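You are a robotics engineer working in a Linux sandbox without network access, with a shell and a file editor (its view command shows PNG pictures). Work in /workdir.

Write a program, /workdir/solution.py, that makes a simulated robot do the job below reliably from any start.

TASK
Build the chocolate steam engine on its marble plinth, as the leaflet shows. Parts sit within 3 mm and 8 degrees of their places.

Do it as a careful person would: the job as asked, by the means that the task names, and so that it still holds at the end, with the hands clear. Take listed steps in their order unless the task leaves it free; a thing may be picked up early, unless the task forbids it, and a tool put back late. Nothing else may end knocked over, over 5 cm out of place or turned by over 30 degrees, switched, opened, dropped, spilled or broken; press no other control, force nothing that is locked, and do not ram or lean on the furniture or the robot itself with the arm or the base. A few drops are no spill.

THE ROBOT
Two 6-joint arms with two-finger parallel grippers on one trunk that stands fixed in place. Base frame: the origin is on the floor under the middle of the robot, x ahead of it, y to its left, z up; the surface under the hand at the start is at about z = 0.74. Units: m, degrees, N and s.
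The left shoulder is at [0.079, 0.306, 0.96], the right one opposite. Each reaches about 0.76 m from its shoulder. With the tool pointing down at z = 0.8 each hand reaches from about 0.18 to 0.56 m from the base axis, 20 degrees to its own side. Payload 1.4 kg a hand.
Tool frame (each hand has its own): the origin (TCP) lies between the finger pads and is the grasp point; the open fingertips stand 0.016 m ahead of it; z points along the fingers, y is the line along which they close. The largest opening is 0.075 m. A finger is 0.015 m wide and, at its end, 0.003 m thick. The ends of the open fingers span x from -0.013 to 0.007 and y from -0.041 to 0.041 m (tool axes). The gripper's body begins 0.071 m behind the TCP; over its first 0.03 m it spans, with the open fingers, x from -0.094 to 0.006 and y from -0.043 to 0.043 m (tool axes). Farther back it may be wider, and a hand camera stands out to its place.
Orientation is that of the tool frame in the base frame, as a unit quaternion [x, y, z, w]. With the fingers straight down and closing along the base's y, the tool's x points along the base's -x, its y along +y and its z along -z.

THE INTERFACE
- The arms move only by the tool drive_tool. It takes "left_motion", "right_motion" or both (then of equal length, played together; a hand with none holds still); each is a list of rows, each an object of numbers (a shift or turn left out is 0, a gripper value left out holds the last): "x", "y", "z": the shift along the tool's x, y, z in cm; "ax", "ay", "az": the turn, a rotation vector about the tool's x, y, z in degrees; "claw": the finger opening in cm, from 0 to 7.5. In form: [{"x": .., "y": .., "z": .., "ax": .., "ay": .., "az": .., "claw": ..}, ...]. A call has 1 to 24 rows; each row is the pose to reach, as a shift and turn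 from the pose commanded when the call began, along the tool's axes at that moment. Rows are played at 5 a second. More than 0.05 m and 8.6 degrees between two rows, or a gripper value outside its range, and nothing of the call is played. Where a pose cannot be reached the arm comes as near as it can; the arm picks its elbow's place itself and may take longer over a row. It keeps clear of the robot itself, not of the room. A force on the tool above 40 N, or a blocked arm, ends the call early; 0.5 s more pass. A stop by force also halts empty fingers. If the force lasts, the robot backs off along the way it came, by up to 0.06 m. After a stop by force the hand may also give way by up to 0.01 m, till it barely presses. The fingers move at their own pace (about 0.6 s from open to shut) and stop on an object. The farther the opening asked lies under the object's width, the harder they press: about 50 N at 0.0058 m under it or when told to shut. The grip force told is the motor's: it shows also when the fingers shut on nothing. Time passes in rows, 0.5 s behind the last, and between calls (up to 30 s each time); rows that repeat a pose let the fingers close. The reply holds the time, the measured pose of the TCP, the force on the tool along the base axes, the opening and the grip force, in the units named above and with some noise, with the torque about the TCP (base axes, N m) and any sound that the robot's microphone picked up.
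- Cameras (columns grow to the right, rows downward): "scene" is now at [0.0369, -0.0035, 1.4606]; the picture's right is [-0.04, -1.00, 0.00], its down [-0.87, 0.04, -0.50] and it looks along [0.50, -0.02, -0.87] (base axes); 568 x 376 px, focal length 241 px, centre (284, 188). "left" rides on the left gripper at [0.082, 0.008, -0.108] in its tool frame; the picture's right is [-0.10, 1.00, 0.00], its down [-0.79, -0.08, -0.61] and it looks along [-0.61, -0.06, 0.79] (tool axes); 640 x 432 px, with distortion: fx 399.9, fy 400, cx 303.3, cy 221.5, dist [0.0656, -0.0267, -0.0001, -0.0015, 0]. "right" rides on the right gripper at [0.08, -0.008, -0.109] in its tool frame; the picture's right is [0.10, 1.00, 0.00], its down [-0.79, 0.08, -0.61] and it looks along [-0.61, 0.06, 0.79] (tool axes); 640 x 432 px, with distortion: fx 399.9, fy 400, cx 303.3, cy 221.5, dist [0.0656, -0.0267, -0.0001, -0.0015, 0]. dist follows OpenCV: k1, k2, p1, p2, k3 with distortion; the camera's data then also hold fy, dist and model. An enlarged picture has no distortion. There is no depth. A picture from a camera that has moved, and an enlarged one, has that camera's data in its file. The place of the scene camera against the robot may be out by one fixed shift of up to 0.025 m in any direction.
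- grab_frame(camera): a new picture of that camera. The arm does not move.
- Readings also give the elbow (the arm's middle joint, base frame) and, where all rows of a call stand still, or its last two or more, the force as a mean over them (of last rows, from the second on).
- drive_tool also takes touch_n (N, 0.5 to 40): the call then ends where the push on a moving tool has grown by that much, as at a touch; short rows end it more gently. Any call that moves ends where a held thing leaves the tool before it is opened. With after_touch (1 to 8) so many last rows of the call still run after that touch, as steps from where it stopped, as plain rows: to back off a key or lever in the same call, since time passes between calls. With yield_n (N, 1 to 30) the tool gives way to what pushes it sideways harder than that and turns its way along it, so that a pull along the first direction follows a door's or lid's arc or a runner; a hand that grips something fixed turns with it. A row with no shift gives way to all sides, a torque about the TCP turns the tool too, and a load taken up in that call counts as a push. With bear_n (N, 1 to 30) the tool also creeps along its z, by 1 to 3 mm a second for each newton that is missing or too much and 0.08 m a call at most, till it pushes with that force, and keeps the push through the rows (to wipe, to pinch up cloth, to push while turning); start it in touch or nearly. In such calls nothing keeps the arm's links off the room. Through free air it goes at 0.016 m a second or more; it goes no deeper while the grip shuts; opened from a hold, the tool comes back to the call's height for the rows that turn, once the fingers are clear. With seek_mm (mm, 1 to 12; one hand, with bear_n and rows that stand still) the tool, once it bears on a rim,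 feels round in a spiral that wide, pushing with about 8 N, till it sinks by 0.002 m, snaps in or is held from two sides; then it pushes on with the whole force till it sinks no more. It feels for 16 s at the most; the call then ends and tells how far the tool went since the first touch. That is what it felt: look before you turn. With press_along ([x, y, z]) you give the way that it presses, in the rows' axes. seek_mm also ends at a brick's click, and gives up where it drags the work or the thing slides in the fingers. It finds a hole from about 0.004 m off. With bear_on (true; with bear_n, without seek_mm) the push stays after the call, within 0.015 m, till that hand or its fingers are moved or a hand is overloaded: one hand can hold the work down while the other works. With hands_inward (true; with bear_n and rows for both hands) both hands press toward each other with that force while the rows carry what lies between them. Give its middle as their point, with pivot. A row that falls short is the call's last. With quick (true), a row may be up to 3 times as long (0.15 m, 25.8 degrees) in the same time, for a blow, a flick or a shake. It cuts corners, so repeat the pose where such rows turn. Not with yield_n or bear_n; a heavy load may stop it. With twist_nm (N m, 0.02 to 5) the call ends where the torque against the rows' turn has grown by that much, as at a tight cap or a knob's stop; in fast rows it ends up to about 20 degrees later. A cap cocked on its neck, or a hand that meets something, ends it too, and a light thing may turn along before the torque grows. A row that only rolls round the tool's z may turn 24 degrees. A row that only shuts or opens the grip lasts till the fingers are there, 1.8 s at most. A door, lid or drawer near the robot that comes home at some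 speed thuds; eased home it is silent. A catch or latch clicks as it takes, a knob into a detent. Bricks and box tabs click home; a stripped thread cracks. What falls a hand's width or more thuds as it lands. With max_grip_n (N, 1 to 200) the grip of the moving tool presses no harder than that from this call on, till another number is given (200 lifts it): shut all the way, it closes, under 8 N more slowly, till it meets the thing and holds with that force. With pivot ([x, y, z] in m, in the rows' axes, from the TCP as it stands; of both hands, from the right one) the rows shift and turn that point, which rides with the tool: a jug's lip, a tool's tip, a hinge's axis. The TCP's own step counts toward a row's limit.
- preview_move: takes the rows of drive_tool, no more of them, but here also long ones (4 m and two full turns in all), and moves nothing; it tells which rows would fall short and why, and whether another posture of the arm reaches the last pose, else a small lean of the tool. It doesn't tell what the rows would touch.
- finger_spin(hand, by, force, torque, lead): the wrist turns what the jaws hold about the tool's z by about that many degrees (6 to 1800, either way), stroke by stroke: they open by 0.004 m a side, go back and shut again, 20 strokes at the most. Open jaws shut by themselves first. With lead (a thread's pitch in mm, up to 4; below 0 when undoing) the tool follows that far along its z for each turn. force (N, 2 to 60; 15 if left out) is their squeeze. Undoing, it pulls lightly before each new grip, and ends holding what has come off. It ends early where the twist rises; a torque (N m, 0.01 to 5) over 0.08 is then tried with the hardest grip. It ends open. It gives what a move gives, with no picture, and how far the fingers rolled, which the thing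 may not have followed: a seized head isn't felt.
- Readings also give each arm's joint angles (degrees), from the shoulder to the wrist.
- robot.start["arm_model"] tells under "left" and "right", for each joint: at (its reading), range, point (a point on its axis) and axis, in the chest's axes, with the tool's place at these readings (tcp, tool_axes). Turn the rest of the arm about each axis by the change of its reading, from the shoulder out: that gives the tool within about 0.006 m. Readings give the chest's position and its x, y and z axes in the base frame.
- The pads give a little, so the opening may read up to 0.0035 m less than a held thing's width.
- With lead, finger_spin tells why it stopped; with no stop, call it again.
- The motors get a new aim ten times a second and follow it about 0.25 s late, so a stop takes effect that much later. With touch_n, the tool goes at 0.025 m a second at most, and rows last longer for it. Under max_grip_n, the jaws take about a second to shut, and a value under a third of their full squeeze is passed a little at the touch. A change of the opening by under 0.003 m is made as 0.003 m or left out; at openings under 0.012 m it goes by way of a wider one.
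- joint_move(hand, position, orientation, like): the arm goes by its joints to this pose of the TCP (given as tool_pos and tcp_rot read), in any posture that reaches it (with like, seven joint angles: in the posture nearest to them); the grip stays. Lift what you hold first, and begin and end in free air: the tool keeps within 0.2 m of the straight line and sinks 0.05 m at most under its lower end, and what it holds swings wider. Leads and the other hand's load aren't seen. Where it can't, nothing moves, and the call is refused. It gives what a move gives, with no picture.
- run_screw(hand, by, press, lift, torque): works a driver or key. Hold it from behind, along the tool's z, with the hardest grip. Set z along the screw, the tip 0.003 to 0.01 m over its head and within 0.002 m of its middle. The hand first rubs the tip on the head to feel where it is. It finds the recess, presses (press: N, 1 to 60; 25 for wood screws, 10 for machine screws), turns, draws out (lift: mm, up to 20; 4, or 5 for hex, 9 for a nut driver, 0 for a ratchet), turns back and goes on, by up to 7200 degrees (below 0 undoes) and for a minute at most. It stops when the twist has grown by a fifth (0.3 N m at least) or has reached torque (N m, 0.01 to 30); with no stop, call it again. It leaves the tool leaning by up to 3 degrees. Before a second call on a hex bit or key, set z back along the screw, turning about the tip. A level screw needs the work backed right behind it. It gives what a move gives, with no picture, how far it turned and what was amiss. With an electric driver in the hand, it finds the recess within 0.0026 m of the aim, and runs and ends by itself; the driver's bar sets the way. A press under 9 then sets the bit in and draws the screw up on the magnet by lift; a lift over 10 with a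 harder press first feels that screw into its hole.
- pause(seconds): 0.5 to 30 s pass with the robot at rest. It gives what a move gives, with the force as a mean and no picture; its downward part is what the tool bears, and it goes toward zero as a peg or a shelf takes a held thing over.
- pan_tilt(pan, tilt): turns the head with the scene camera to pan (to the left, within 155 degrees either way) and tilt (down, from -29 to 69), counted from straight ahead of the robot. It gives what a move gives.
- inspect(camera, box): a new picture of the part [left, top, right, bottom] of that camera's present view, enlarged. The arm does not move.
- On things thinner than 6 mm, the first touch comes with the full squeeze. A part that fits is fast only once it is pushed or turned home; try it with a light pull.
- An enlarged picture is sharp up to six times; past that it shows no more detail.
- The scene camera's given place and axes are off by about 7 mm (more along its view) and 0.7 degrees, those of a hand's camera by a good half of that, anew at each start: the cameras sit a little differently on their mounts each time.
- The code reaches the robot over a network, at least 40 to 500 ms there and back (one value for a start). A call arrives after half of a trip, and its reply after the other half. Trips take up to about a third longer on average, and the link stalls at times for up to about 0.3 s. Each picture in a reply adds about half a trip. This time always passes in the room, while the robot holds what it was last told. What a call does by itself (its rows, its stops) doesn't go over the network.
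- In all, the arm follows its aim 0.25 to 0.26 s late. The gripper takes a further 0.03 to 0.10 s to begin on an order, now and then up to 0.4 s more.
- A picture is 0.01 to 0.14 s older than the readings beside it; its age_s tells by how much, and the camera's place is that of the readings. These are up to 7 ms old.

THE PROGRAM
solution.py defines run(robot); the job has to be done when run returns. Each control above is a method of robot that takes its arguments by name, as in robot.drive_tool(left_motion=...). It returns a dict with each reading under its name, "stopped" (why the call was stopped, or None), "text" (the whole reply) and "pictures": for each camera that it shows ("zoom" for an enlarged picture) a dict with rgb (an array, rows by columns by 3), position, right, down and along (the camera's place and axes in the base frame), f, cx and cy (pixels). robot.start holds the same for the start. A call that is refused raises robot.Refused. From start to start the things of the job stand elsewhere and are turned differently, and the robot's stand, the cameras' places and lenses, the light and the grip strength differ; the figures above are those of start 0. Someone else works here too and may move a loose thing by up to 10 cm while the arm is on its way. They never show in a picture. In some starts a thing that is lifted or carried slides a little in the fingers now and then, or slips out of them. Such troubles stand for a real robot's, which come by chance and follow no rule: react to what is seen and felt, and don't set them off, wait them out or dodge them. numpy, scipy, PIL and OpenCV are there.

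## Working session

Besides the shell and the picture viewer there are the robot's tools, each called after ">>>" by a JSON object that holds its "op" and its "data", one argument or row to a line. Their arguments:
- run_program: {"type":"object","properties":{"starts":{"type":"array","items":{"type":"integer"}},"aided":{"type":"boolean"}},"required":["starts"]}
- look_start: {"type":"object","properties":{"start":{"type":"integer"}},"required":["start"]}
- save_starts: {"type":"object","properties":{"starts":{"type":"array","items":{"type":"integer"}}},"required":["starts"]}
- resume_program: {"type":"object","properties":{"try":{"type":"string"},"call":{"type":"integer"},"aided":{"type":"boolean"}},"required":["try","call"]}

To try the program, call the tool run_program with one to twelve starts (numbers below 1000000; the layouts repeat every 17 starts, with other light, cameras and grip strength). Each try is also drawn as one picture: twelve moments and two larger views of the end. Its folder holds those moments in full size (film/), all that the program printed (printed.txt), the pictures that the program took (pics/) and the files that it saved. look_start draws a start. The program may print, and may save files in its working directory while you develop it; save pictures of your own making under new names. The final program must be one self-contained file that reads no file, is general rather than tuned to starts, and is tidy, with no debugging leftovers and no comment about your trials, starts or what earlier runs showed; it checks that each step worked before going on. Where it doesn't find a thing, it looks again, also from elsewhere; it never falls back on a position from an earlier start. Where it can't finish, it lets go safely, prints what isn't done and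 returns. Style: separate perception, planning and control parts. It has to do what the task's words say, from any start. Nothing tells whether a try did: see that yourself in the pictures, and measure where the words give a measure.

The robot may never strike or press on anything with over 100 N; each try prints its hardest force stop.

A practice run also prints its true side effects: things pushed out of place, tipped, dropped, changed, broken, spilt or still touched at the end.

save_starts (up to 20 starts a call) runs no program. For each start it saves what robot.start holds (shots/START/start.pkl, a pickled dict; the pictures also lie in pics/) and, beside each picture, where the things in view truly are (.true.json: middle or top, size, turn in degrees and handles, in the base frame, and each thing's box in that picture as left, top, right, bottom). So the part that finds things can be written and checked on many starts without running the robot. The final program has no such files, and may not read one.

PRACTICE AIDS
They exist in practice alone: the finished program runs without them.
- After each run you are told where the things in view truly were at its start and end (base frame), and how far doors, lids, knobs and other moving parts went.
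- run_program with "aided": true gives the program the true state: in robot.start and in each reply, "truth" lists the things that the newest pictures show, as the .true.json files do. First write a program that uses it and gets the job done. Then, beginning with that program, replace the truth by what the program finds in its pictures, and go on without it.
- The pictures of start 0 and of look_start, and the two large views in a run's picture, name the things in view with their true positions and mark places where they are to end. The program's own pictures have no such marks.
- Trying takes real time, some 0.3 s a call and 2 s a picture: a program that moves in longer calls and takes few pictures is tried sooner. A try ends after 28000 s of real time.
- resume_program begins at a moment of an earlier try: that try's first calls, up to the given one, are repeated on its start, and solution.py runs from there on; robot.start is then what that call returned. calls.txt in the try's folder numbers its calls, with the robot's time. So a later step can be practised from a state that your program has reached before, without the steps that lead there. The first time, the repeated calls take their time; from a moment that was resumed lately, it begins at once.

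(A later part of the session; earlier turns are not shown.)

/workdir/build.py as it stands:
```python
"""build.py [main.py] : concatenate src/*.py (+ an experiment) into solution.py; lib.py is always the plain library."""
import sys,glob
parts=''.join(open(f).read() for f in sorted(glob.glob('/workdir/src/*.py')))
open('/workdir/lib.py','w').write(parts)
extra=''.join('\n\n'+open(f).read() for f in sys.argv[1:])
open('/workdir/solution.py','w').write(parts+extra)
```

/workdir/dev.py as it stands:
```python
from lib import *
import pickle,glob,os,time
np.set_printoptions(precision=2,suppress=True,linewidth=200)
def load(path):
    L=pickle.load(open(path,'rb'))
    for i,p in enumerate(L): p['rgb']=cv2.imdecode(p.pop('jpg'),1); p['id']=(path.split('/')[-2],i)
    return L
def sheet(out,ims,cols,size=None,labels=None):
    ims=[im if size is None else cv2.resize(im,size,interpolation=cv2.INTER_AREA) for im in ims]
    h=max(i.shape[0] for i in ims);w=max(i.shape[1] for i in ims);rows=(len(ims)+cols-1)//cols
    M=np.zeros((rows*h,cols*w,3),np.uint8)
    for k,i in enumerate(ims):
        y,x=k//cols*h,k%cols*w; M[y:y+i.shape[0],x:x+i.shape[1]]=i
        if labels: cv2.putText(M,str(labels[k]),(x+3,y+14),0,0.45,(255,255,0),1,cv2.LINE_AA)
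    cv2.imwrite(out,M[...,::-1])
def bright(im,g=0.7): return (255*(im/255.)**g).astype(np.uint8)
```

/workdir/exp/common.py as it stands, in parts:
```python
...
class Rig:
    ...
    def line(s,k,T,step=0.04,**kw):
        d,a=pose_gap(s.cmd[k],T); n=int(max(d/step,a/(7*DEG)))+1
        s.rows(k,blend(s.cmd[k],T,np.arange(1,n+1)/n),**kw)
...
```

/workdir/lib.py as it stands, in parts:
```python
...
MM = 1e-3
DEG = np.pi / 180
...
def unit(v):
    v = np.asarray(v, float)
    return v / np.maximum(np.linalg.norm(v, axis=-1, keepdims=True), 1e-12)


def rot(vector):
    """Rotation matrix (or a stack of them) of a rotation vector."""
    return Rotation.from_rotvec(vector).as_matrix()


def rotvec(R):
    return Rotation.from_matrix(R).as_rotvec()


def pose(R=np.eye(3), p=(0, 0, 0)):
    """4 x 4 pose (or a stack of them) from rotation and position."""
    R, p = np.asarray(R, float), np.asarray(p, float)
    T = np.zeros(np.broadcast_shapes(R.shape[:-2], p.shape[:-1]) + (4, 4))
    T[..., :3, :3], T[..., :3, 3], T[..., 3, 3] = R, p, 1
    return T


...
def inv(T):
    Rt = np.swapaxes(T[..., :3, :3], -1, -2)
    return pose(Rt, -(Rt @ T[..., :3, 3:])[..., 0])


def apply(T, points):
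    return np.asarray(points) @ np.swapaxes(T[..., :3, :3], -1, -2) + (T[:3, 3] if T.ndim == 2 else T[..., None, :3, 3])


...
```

View /workdir/tmp/a.png

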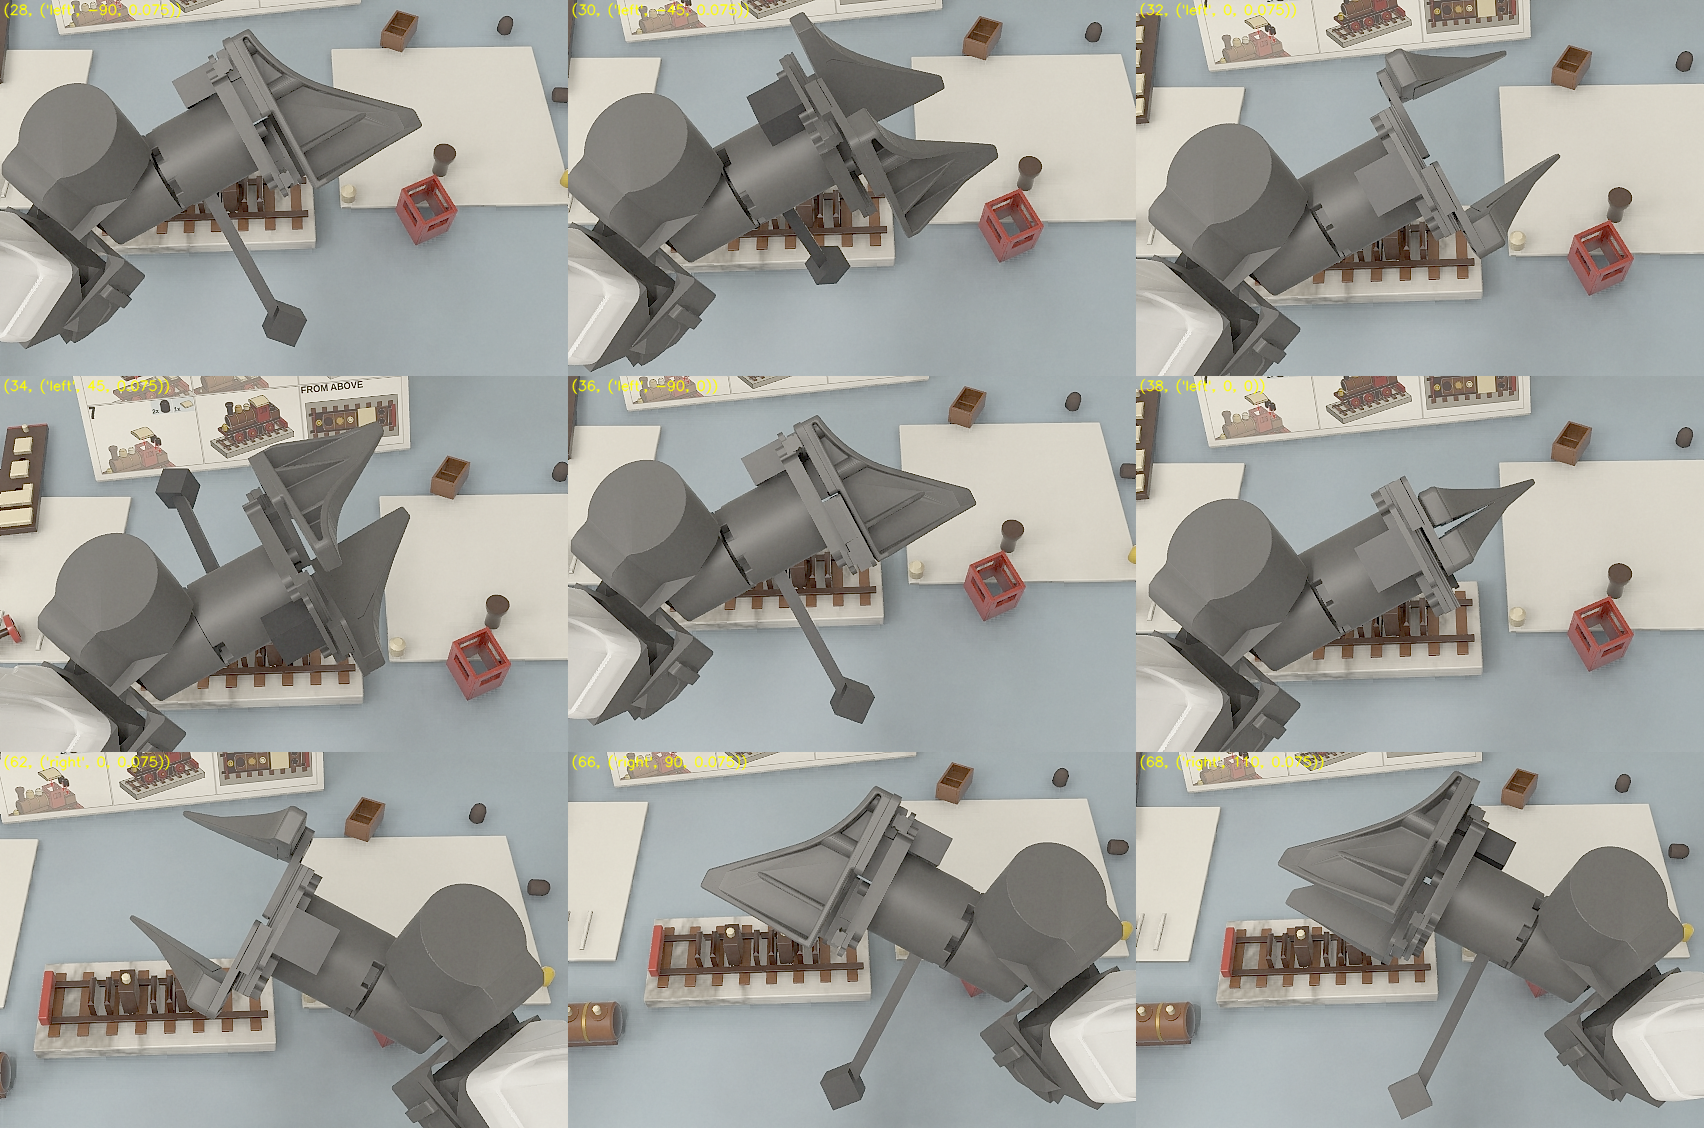

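View /workdir/tmp/b.png

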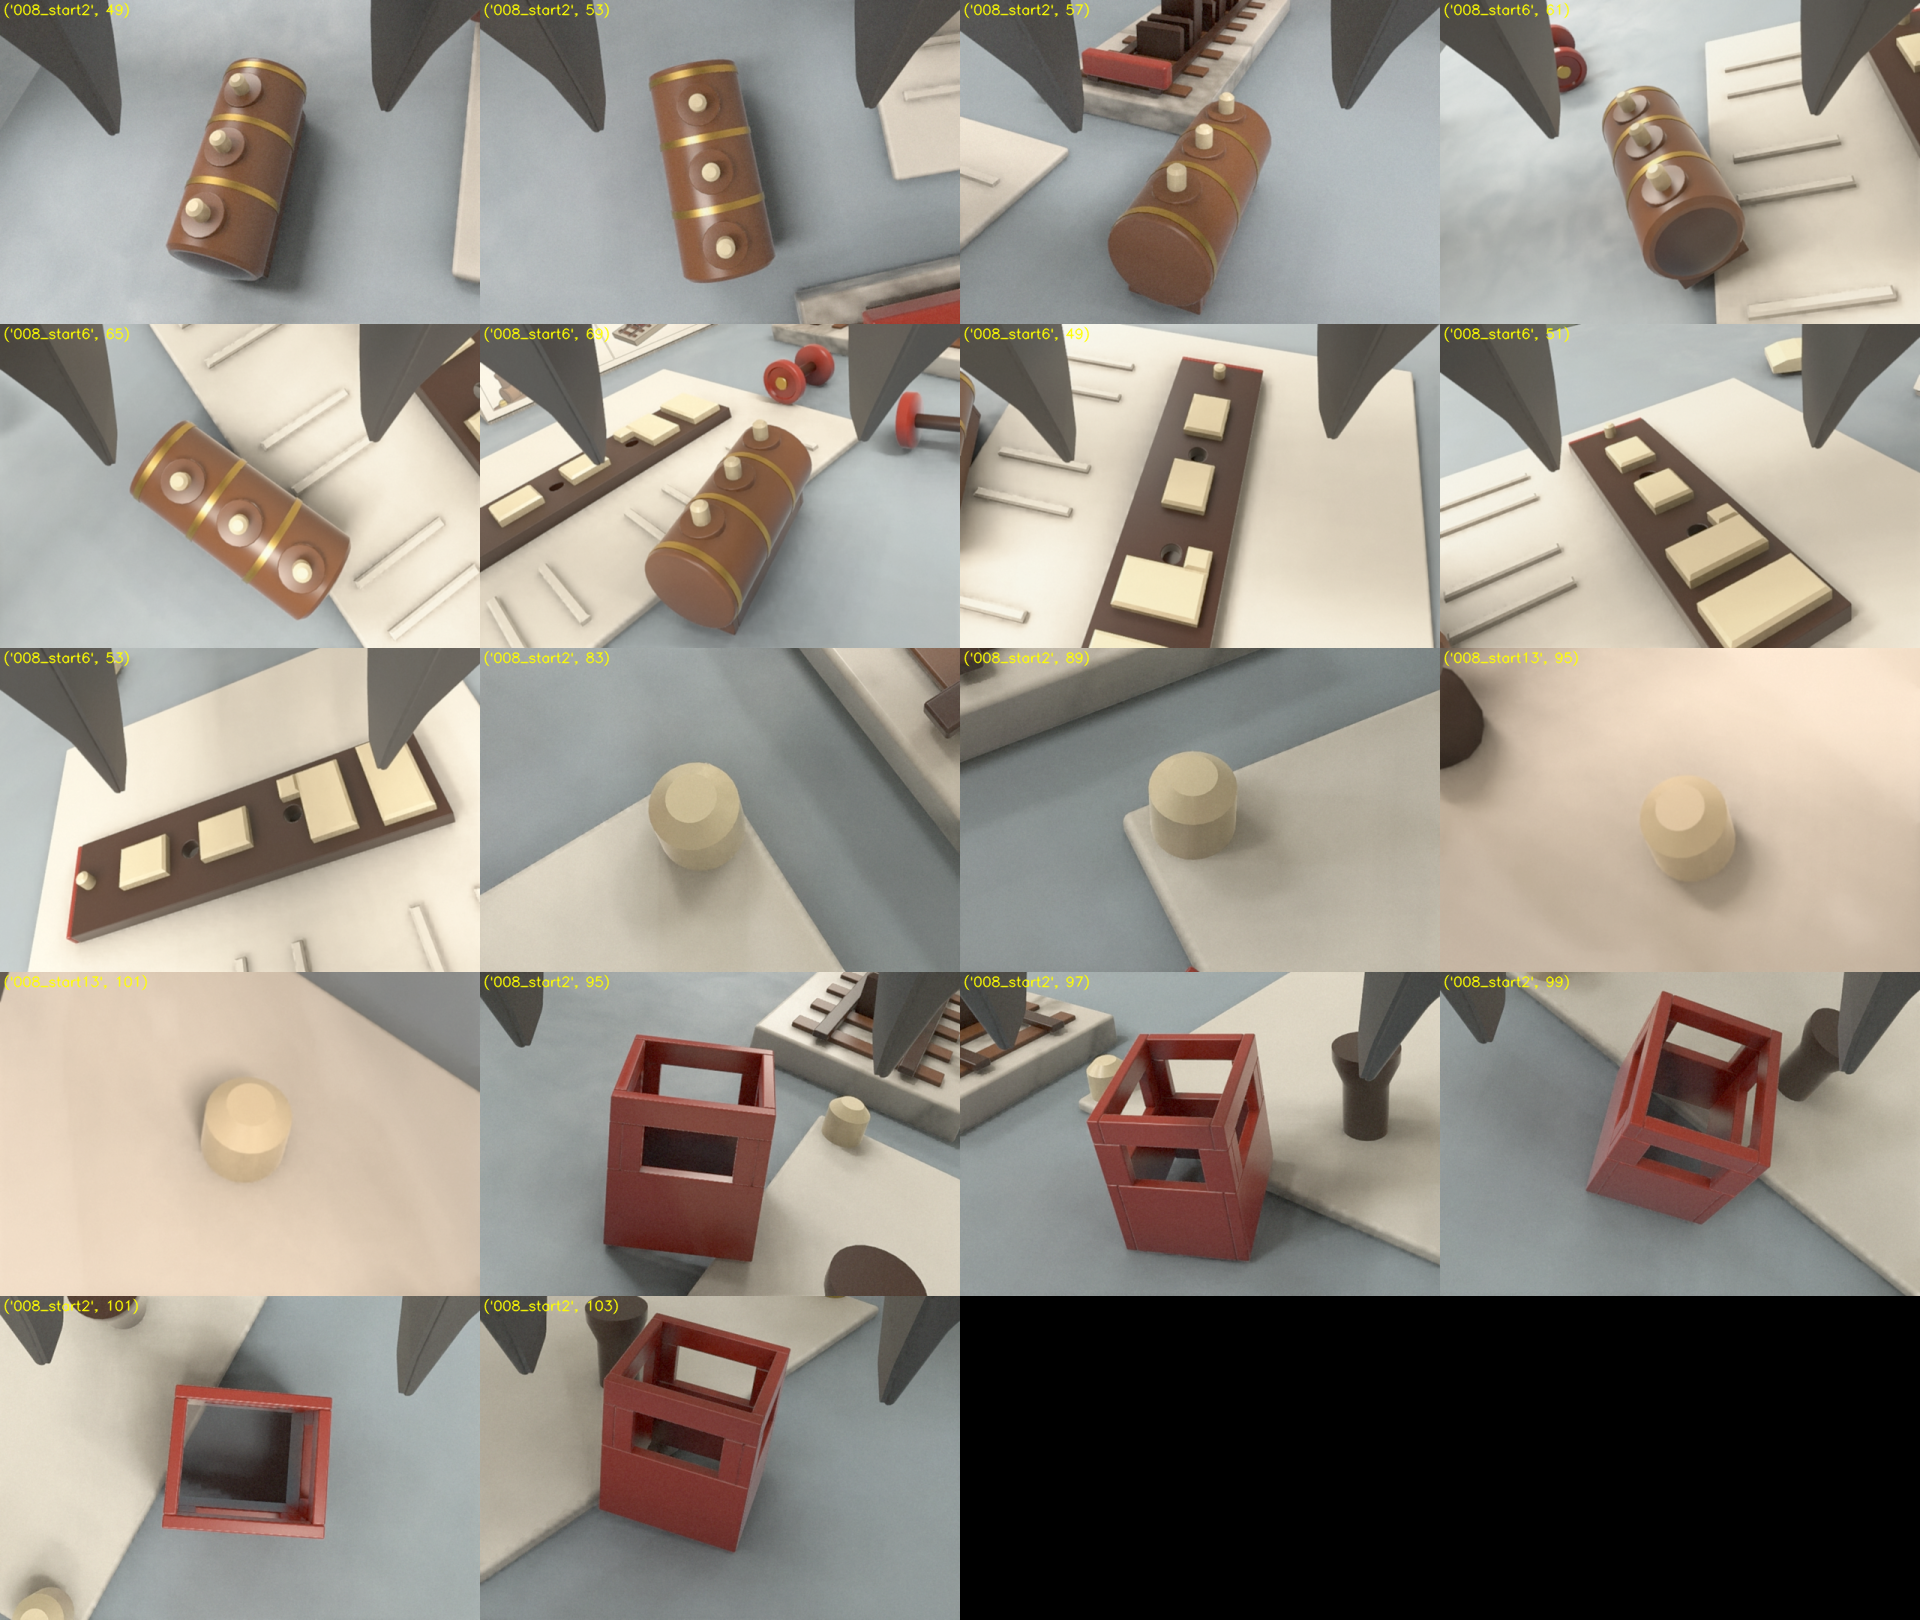

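```bash
cd /workdir; cat > src/30_solids.py <<'E'


# ======================================================================================
# Solid models: unions of convex pieces
# ======================================================================================

TABLE, WHITE, DARK, MILK, RED, CREAM, GOLD, YELLOW, GREY, UNKNOWN = range(10)


class Piece:
    """A convex solid through a stack of rings of equally many corners (given in mm)."""

    def __init__(self, rings, material):
        rings = np.asarray(rings, float) * MM
        levels, n = rings.shape[:2]
        self.material = material
        self.corners = rings.reshape(-1, 3)
        self.centre = (self.corners.min(0) + self.corners.max(0)) / 2
        self.radius = np.linalg.norm(self.corners - self.centre, axis=1).max()
        after = np.roll(rings, -1, 1)
        sides = np.cross(after[1:] - rings[:-1], rings[1:] - after[:-1]).reshape(-1, 3)
        caps = np.cross(rings[[0, -1]], after[[0, -1]]).sum(1)
        anchors = np.vstack([rings[:-1].reshape(-1, 3), rings[[0, -1], 0]])
        normals = unit(np.vstack([sides, caps]))
        self.normals = normals * np.sign(np.sum(normals * (anchors - self.corners.mean(0)), 1))[:, None]
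        self.offsets = (self.corners @ self.normals.T).max(0)
        corner = np.arange(levels * n).reshape(levels, n)
        face = np.vstack([np.full(n, len(sides)), corner[:-1], np.full(n, len(sides) + 1)])
        around = np.stack([corner, np.roll(corner, -1, 1), face[:-1], face[1:]], -1)
        along = np.stack([corner[:-1], corner[1:], corner[:-1], np.roll(corner[:-1], 1, 1)], -1)
        edges = np.vstack([around.reshape(-1, 4), along.reshape(-1, 4)])
        self.edge_ends, self.edge_normals = self.corners[edges[:, :2]], self.normals[edges[:, 2:]]


def rectangle(x, y, z, inset=0.0):
    (x0, x1), (y0, y1) = [(a + inset, b - inset) for a, b in (x, y)]
    return [(x0, y0, z), (x1, y0, z), (x1, y1, z), (x0, y1, z)]


def span(middle, size):
    return middle - size / 2, middle + size / 2


def block(x, y, z, material, bevel=0.0):
    """A box over three ranges, its top edges bevelled."""
    rings = [rectangle(x, y, z[0]), rectangle(x, y, z[1] - bevel)]
    return Piece(rings + [rectangle(x, y, z[1], bevel)] * (bevel > 0), material)


def along_axis(points, axis):
    """Points given as (u, v, height), with the height laid along axis 0, 1 or 2."""
    return np.roll(points, axis + 1, -1)


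def prism(outline, ends, axis, material):
    return Piece(along_axis([[(u, v, h) for u, v in outline] for h in ends], axis), material)


def turned(profile, material, at=(0, 0, 0), axis=2, n=24):
    """A solid of revolution through (height, radius) pairs."""
    angle = np.arange(n) * 2 * np.pi / n
    rings = [np.stack([r * np.cos(angle), r * np.sin(angle), np.full(n, h)], 1) for h, r in profile]
    return Piece(along_axis(rings, axis) + np.array(at), material)


class Shape:
    """A rigid union of convex pieces."""

    def __init__(self, pieces):
        self.pieces = pieces
        self.corners = np.vstack([p.corners for p in pieces])
        self.low, self.high = self.corners.min(0), self.corners.max(0)
        self.centre = (self.low + self.high) / 2
        self.radius = np.linalg.norm(self.corners - self.centre, axis=1).max()
        self.centres, self.radii = np.array([p.centre for p in pieces]), np.array([p.radius for p in pieces])
        self.edge_ends = np.vstack([p.edge_ends for p in pieces])
        self.edge_normals = np.vstack([p.edge_normals for p in pieces])
        self.edge_sharp = np.sum(self.edge_normals[:, 0] * self.edge_normals[:, 1], 1) < np.cos(50 * DEG)

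    def cast(self, origin, rays, hits, owner):
        """Enter into hits where these unit rays (in the shape's frame) meet the shape first."""
        towards = self.centres - origin
        reach = np.sqrt(np.maximum(np.sum(towards ** 2, 1) - self.radii ** 2, 0))
        near = towards @ rays.T >= np.where(reach > 0, reach, -np.inf)[:, None]
        for piece, wanted in zip(self.pieces, near):
            index = np.flatnonzero(wanted)
            gap = piece.offsets - piece.normals @ origin
            front = gap < 0
            if not len(index) or not front.any():
                continue
            nearness = (piece.normals / np.where(np.abs(gap) < 1e-9, 1e-9, gap)[:, None]) @ rays[index].T
            entry = nearness[front].min(0)
            met = (entry > nearness[~front].max(0)) & (entry > hits.nearness[index])
            index = index[met]
            hits.nearness[index], hits.material[index], hits.owner[index] = entry[met], piece.material, owner
            hits.normal[index] = piece.normals[front][nearness[front][:, met].argmin(0)]


class Hits:
    """What a bundle of rays meets: one over the distance, material, index of the body and surface normal."""

    def __init__(self, origin, rays, bodies):
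        n = len(rays)
        self.nearness, self.normal = np.zeros(n), np.zeros((n, 3))
        self.material, self.owner = np.full(n, UNKNOWN), np.full(n, -1)
        for index, body in enumerate(bodies):
            R = body.pose[:3, :3]
            body.shape.cast((origin - body.pose[:3, 3]) @ R, rays @ R, self, index)
E
cat > tmp/grid.py <<'E'
from dev import *
def cam_of(p): return pose(np.stack([p['right'],p['down'],p['along']],1),p['position'])
def Kof(p): return np.array([[p['f'],0,p['cx']-.5],[0,p['f'],p['cy']-.5],[0,0,1]])
def ortho(p,Tcp,origin,eu,ev,ur,vr,s=6,step=10,g=.6):
    """rectify onto plane origin+u*eu+v*ev (mm, part frame); Tcp = camera<-part"""
    u,v=np.meshgrid(np.arange(ur[0],ur[1],1/s),np.arange(vr[1],vr[0],-1/s))
    P=(np.array(origin)+u[...,None]*eu+v[...,None]*ev)*MM; c=apply(Tcp,P)@Kof(p).T; m=(c[...,:2]/c[...,2:]).astype(np.float32)
    im=bright(cv2.remap(p['rgb'],m,None,cv2.INTER_CUBIC),g); o=im.copy()
    for a in range(-(-ur[0]//step)*step,ur[1],step):
        x=int((a-ur[0])*s); cv2.line(o,(x,0),(x,9999),(0,255,0),1); cv2.putText(im,str(a),(x+1,10),0,.35,(255,255,0),1);cv2.putText(o,str(a),(x+1,10),0,.35,(255,255,0),1)
    for a in range(-(-vr[0]//step)*step,vr[1],step):
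        y=int((vr[1]-a)*s); cv2.line(o,(0,y),(9999,y),(0,255,0),1); cv2.putText(im,str(a),(0,y-1),0,.35,(255,255,0),1);cv2.putText(o,str(a),(0,y-1),0,.35,(255,255,0),1)
    return cv2.addWeighted(im,.75,o,.25,0)
E
python3 build.py; cp tmp/grid.py .; python3 - <<'E'
from grid import *
import json
p=json.load(open('runs/003_start0/pics/006_zoom.json')); p['rgb']=cv2.imread('runs/003_start0/pics/006_zoom.png')[...,::-1].copy()
# slab top corners picked in the picture (part frame: +x toward the buffer)
px=(np.array([[905,125],[1493,181],[1488,406],[861,345]])-[795,0])/1.4-.5
P=np.array([[-125,55,20],[125,55,20],[125,-55,20],[-125,-55,20]])*MM
ok,r,t=cv2.solvePnP(P,px.astype(float),Kof(p),None,flags=cv2.SOLVEPNP_IPPE); T=pose(rot(r.ravel()),t.ravel())
W=cam_of(p)@T; print(W[:3,3]*1000,rotvec(W[:3,:3])/DEG)
a=ortho(p,T,(0,0,22),X,Y,(-130,130),(-60,60)); b=ortho(p,T,(0,-16,0),X,Z,(-130,130),(10,80))
cv2.imwrite('tmp/a.png',np.vstack([a,b])[...,::-1])
E
```

```text
[486.83 -48.55 785.8 ] [-109.08  113.69  -31.8 ]
```

View /workdir/tmp/a.png

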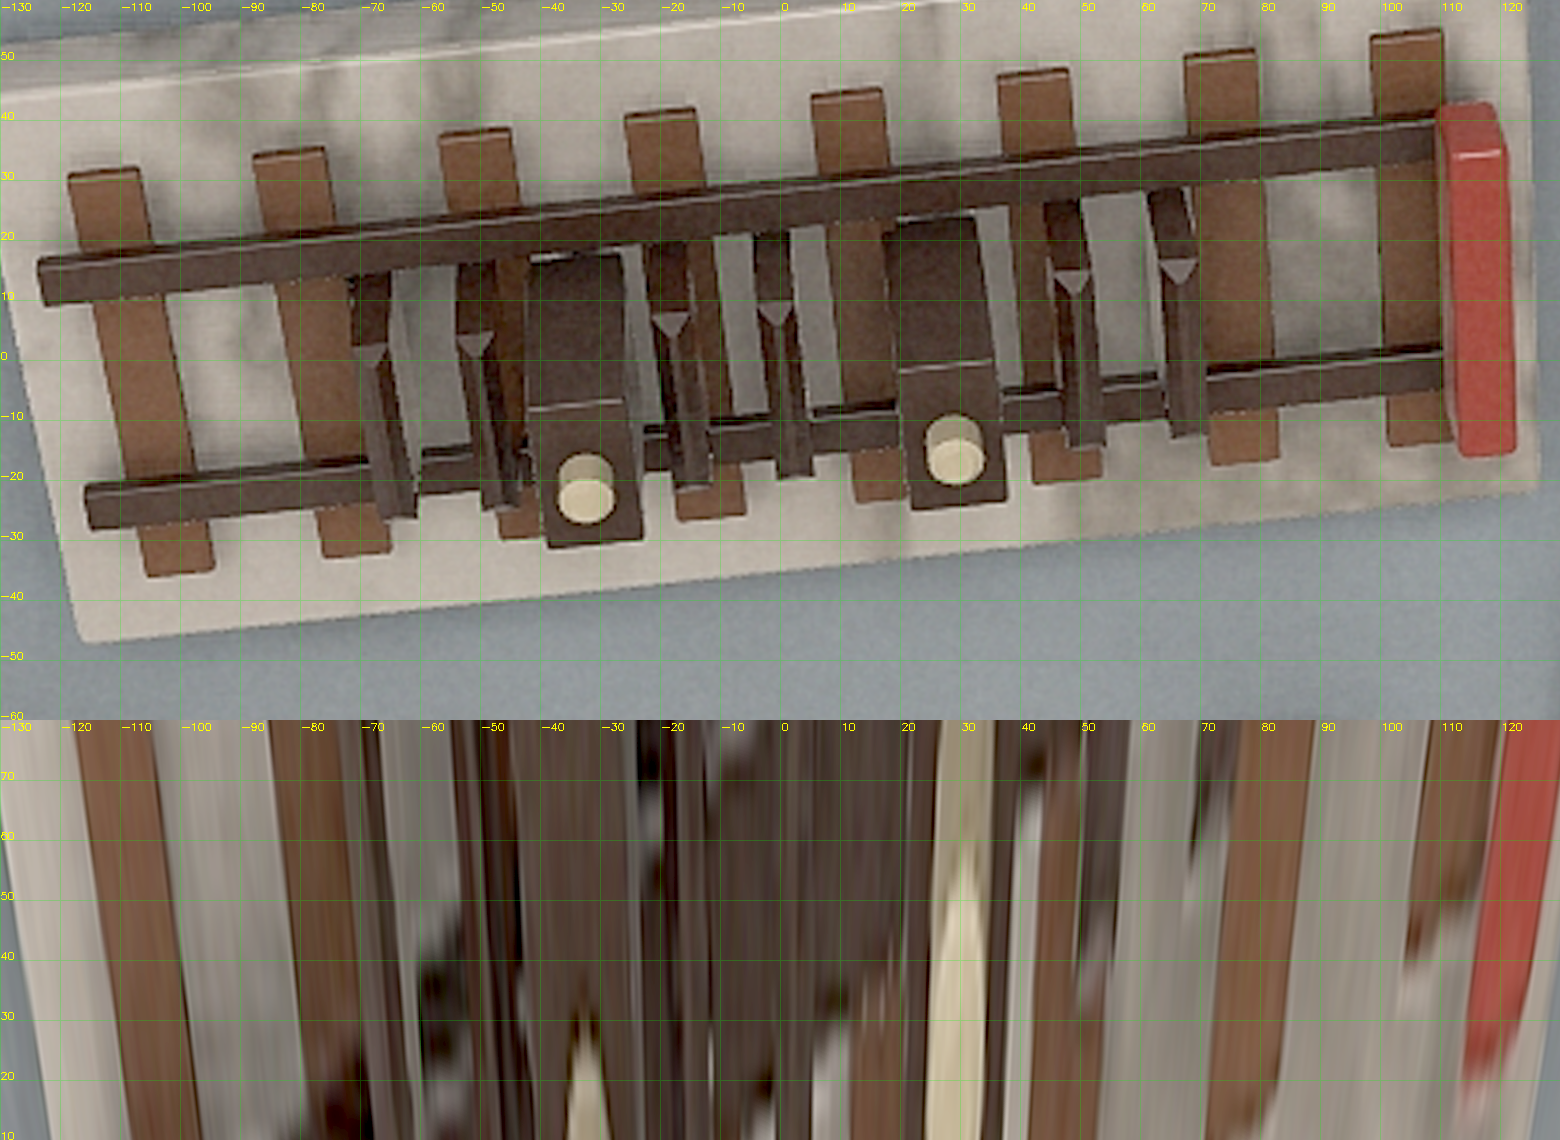

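```bash
cd /workdir; python3 - <<'E'
from grid import *
import json
p=json.load(open('runs/003_start0/pics/006_zoom.json')); p['rgb']=cv2.imread('runs/003_start0/pics/006_zoom.png')[...,::-1].copy()
px=(np.array([[905,125],[1493,181],[1488,406],[861,345]])-[795,0])/1.4-.5
P=np.array([[-125,55,20],[125,55,20],[125,-55,20],[-125,-55,20]])*MM
T=inv(cam_of(p))@pose(rot(Z*-99*DEG),[.492,-.061,.74])
ok,r,t=cv2.solvePnP(P,px.astype(float),Kof(p),None,rotvec(T[:3,:3]).reshape(3,1).copy(),T[:3,3].reshape(3,1).copy(),True); T=pose(rot(r.ravel()),t.ravel())
W=cam_of(p)@T; print(W[:3,3]*1000,rotvec(W[:3,:3])/DEG)
a=ortho(p,T,(0,0,22),X,Y,(-130,130),(-60,60)); b=ortho(p,T,(0,-16,0),X,Z,(-130,130),(10,80))
cv2.imwrite('tmp/a.png',np.vstack([a,b])[...,::-1])
E
```

```text
[486.54 -48.12 745.66] [  0.05   0.93 -98.55]
```

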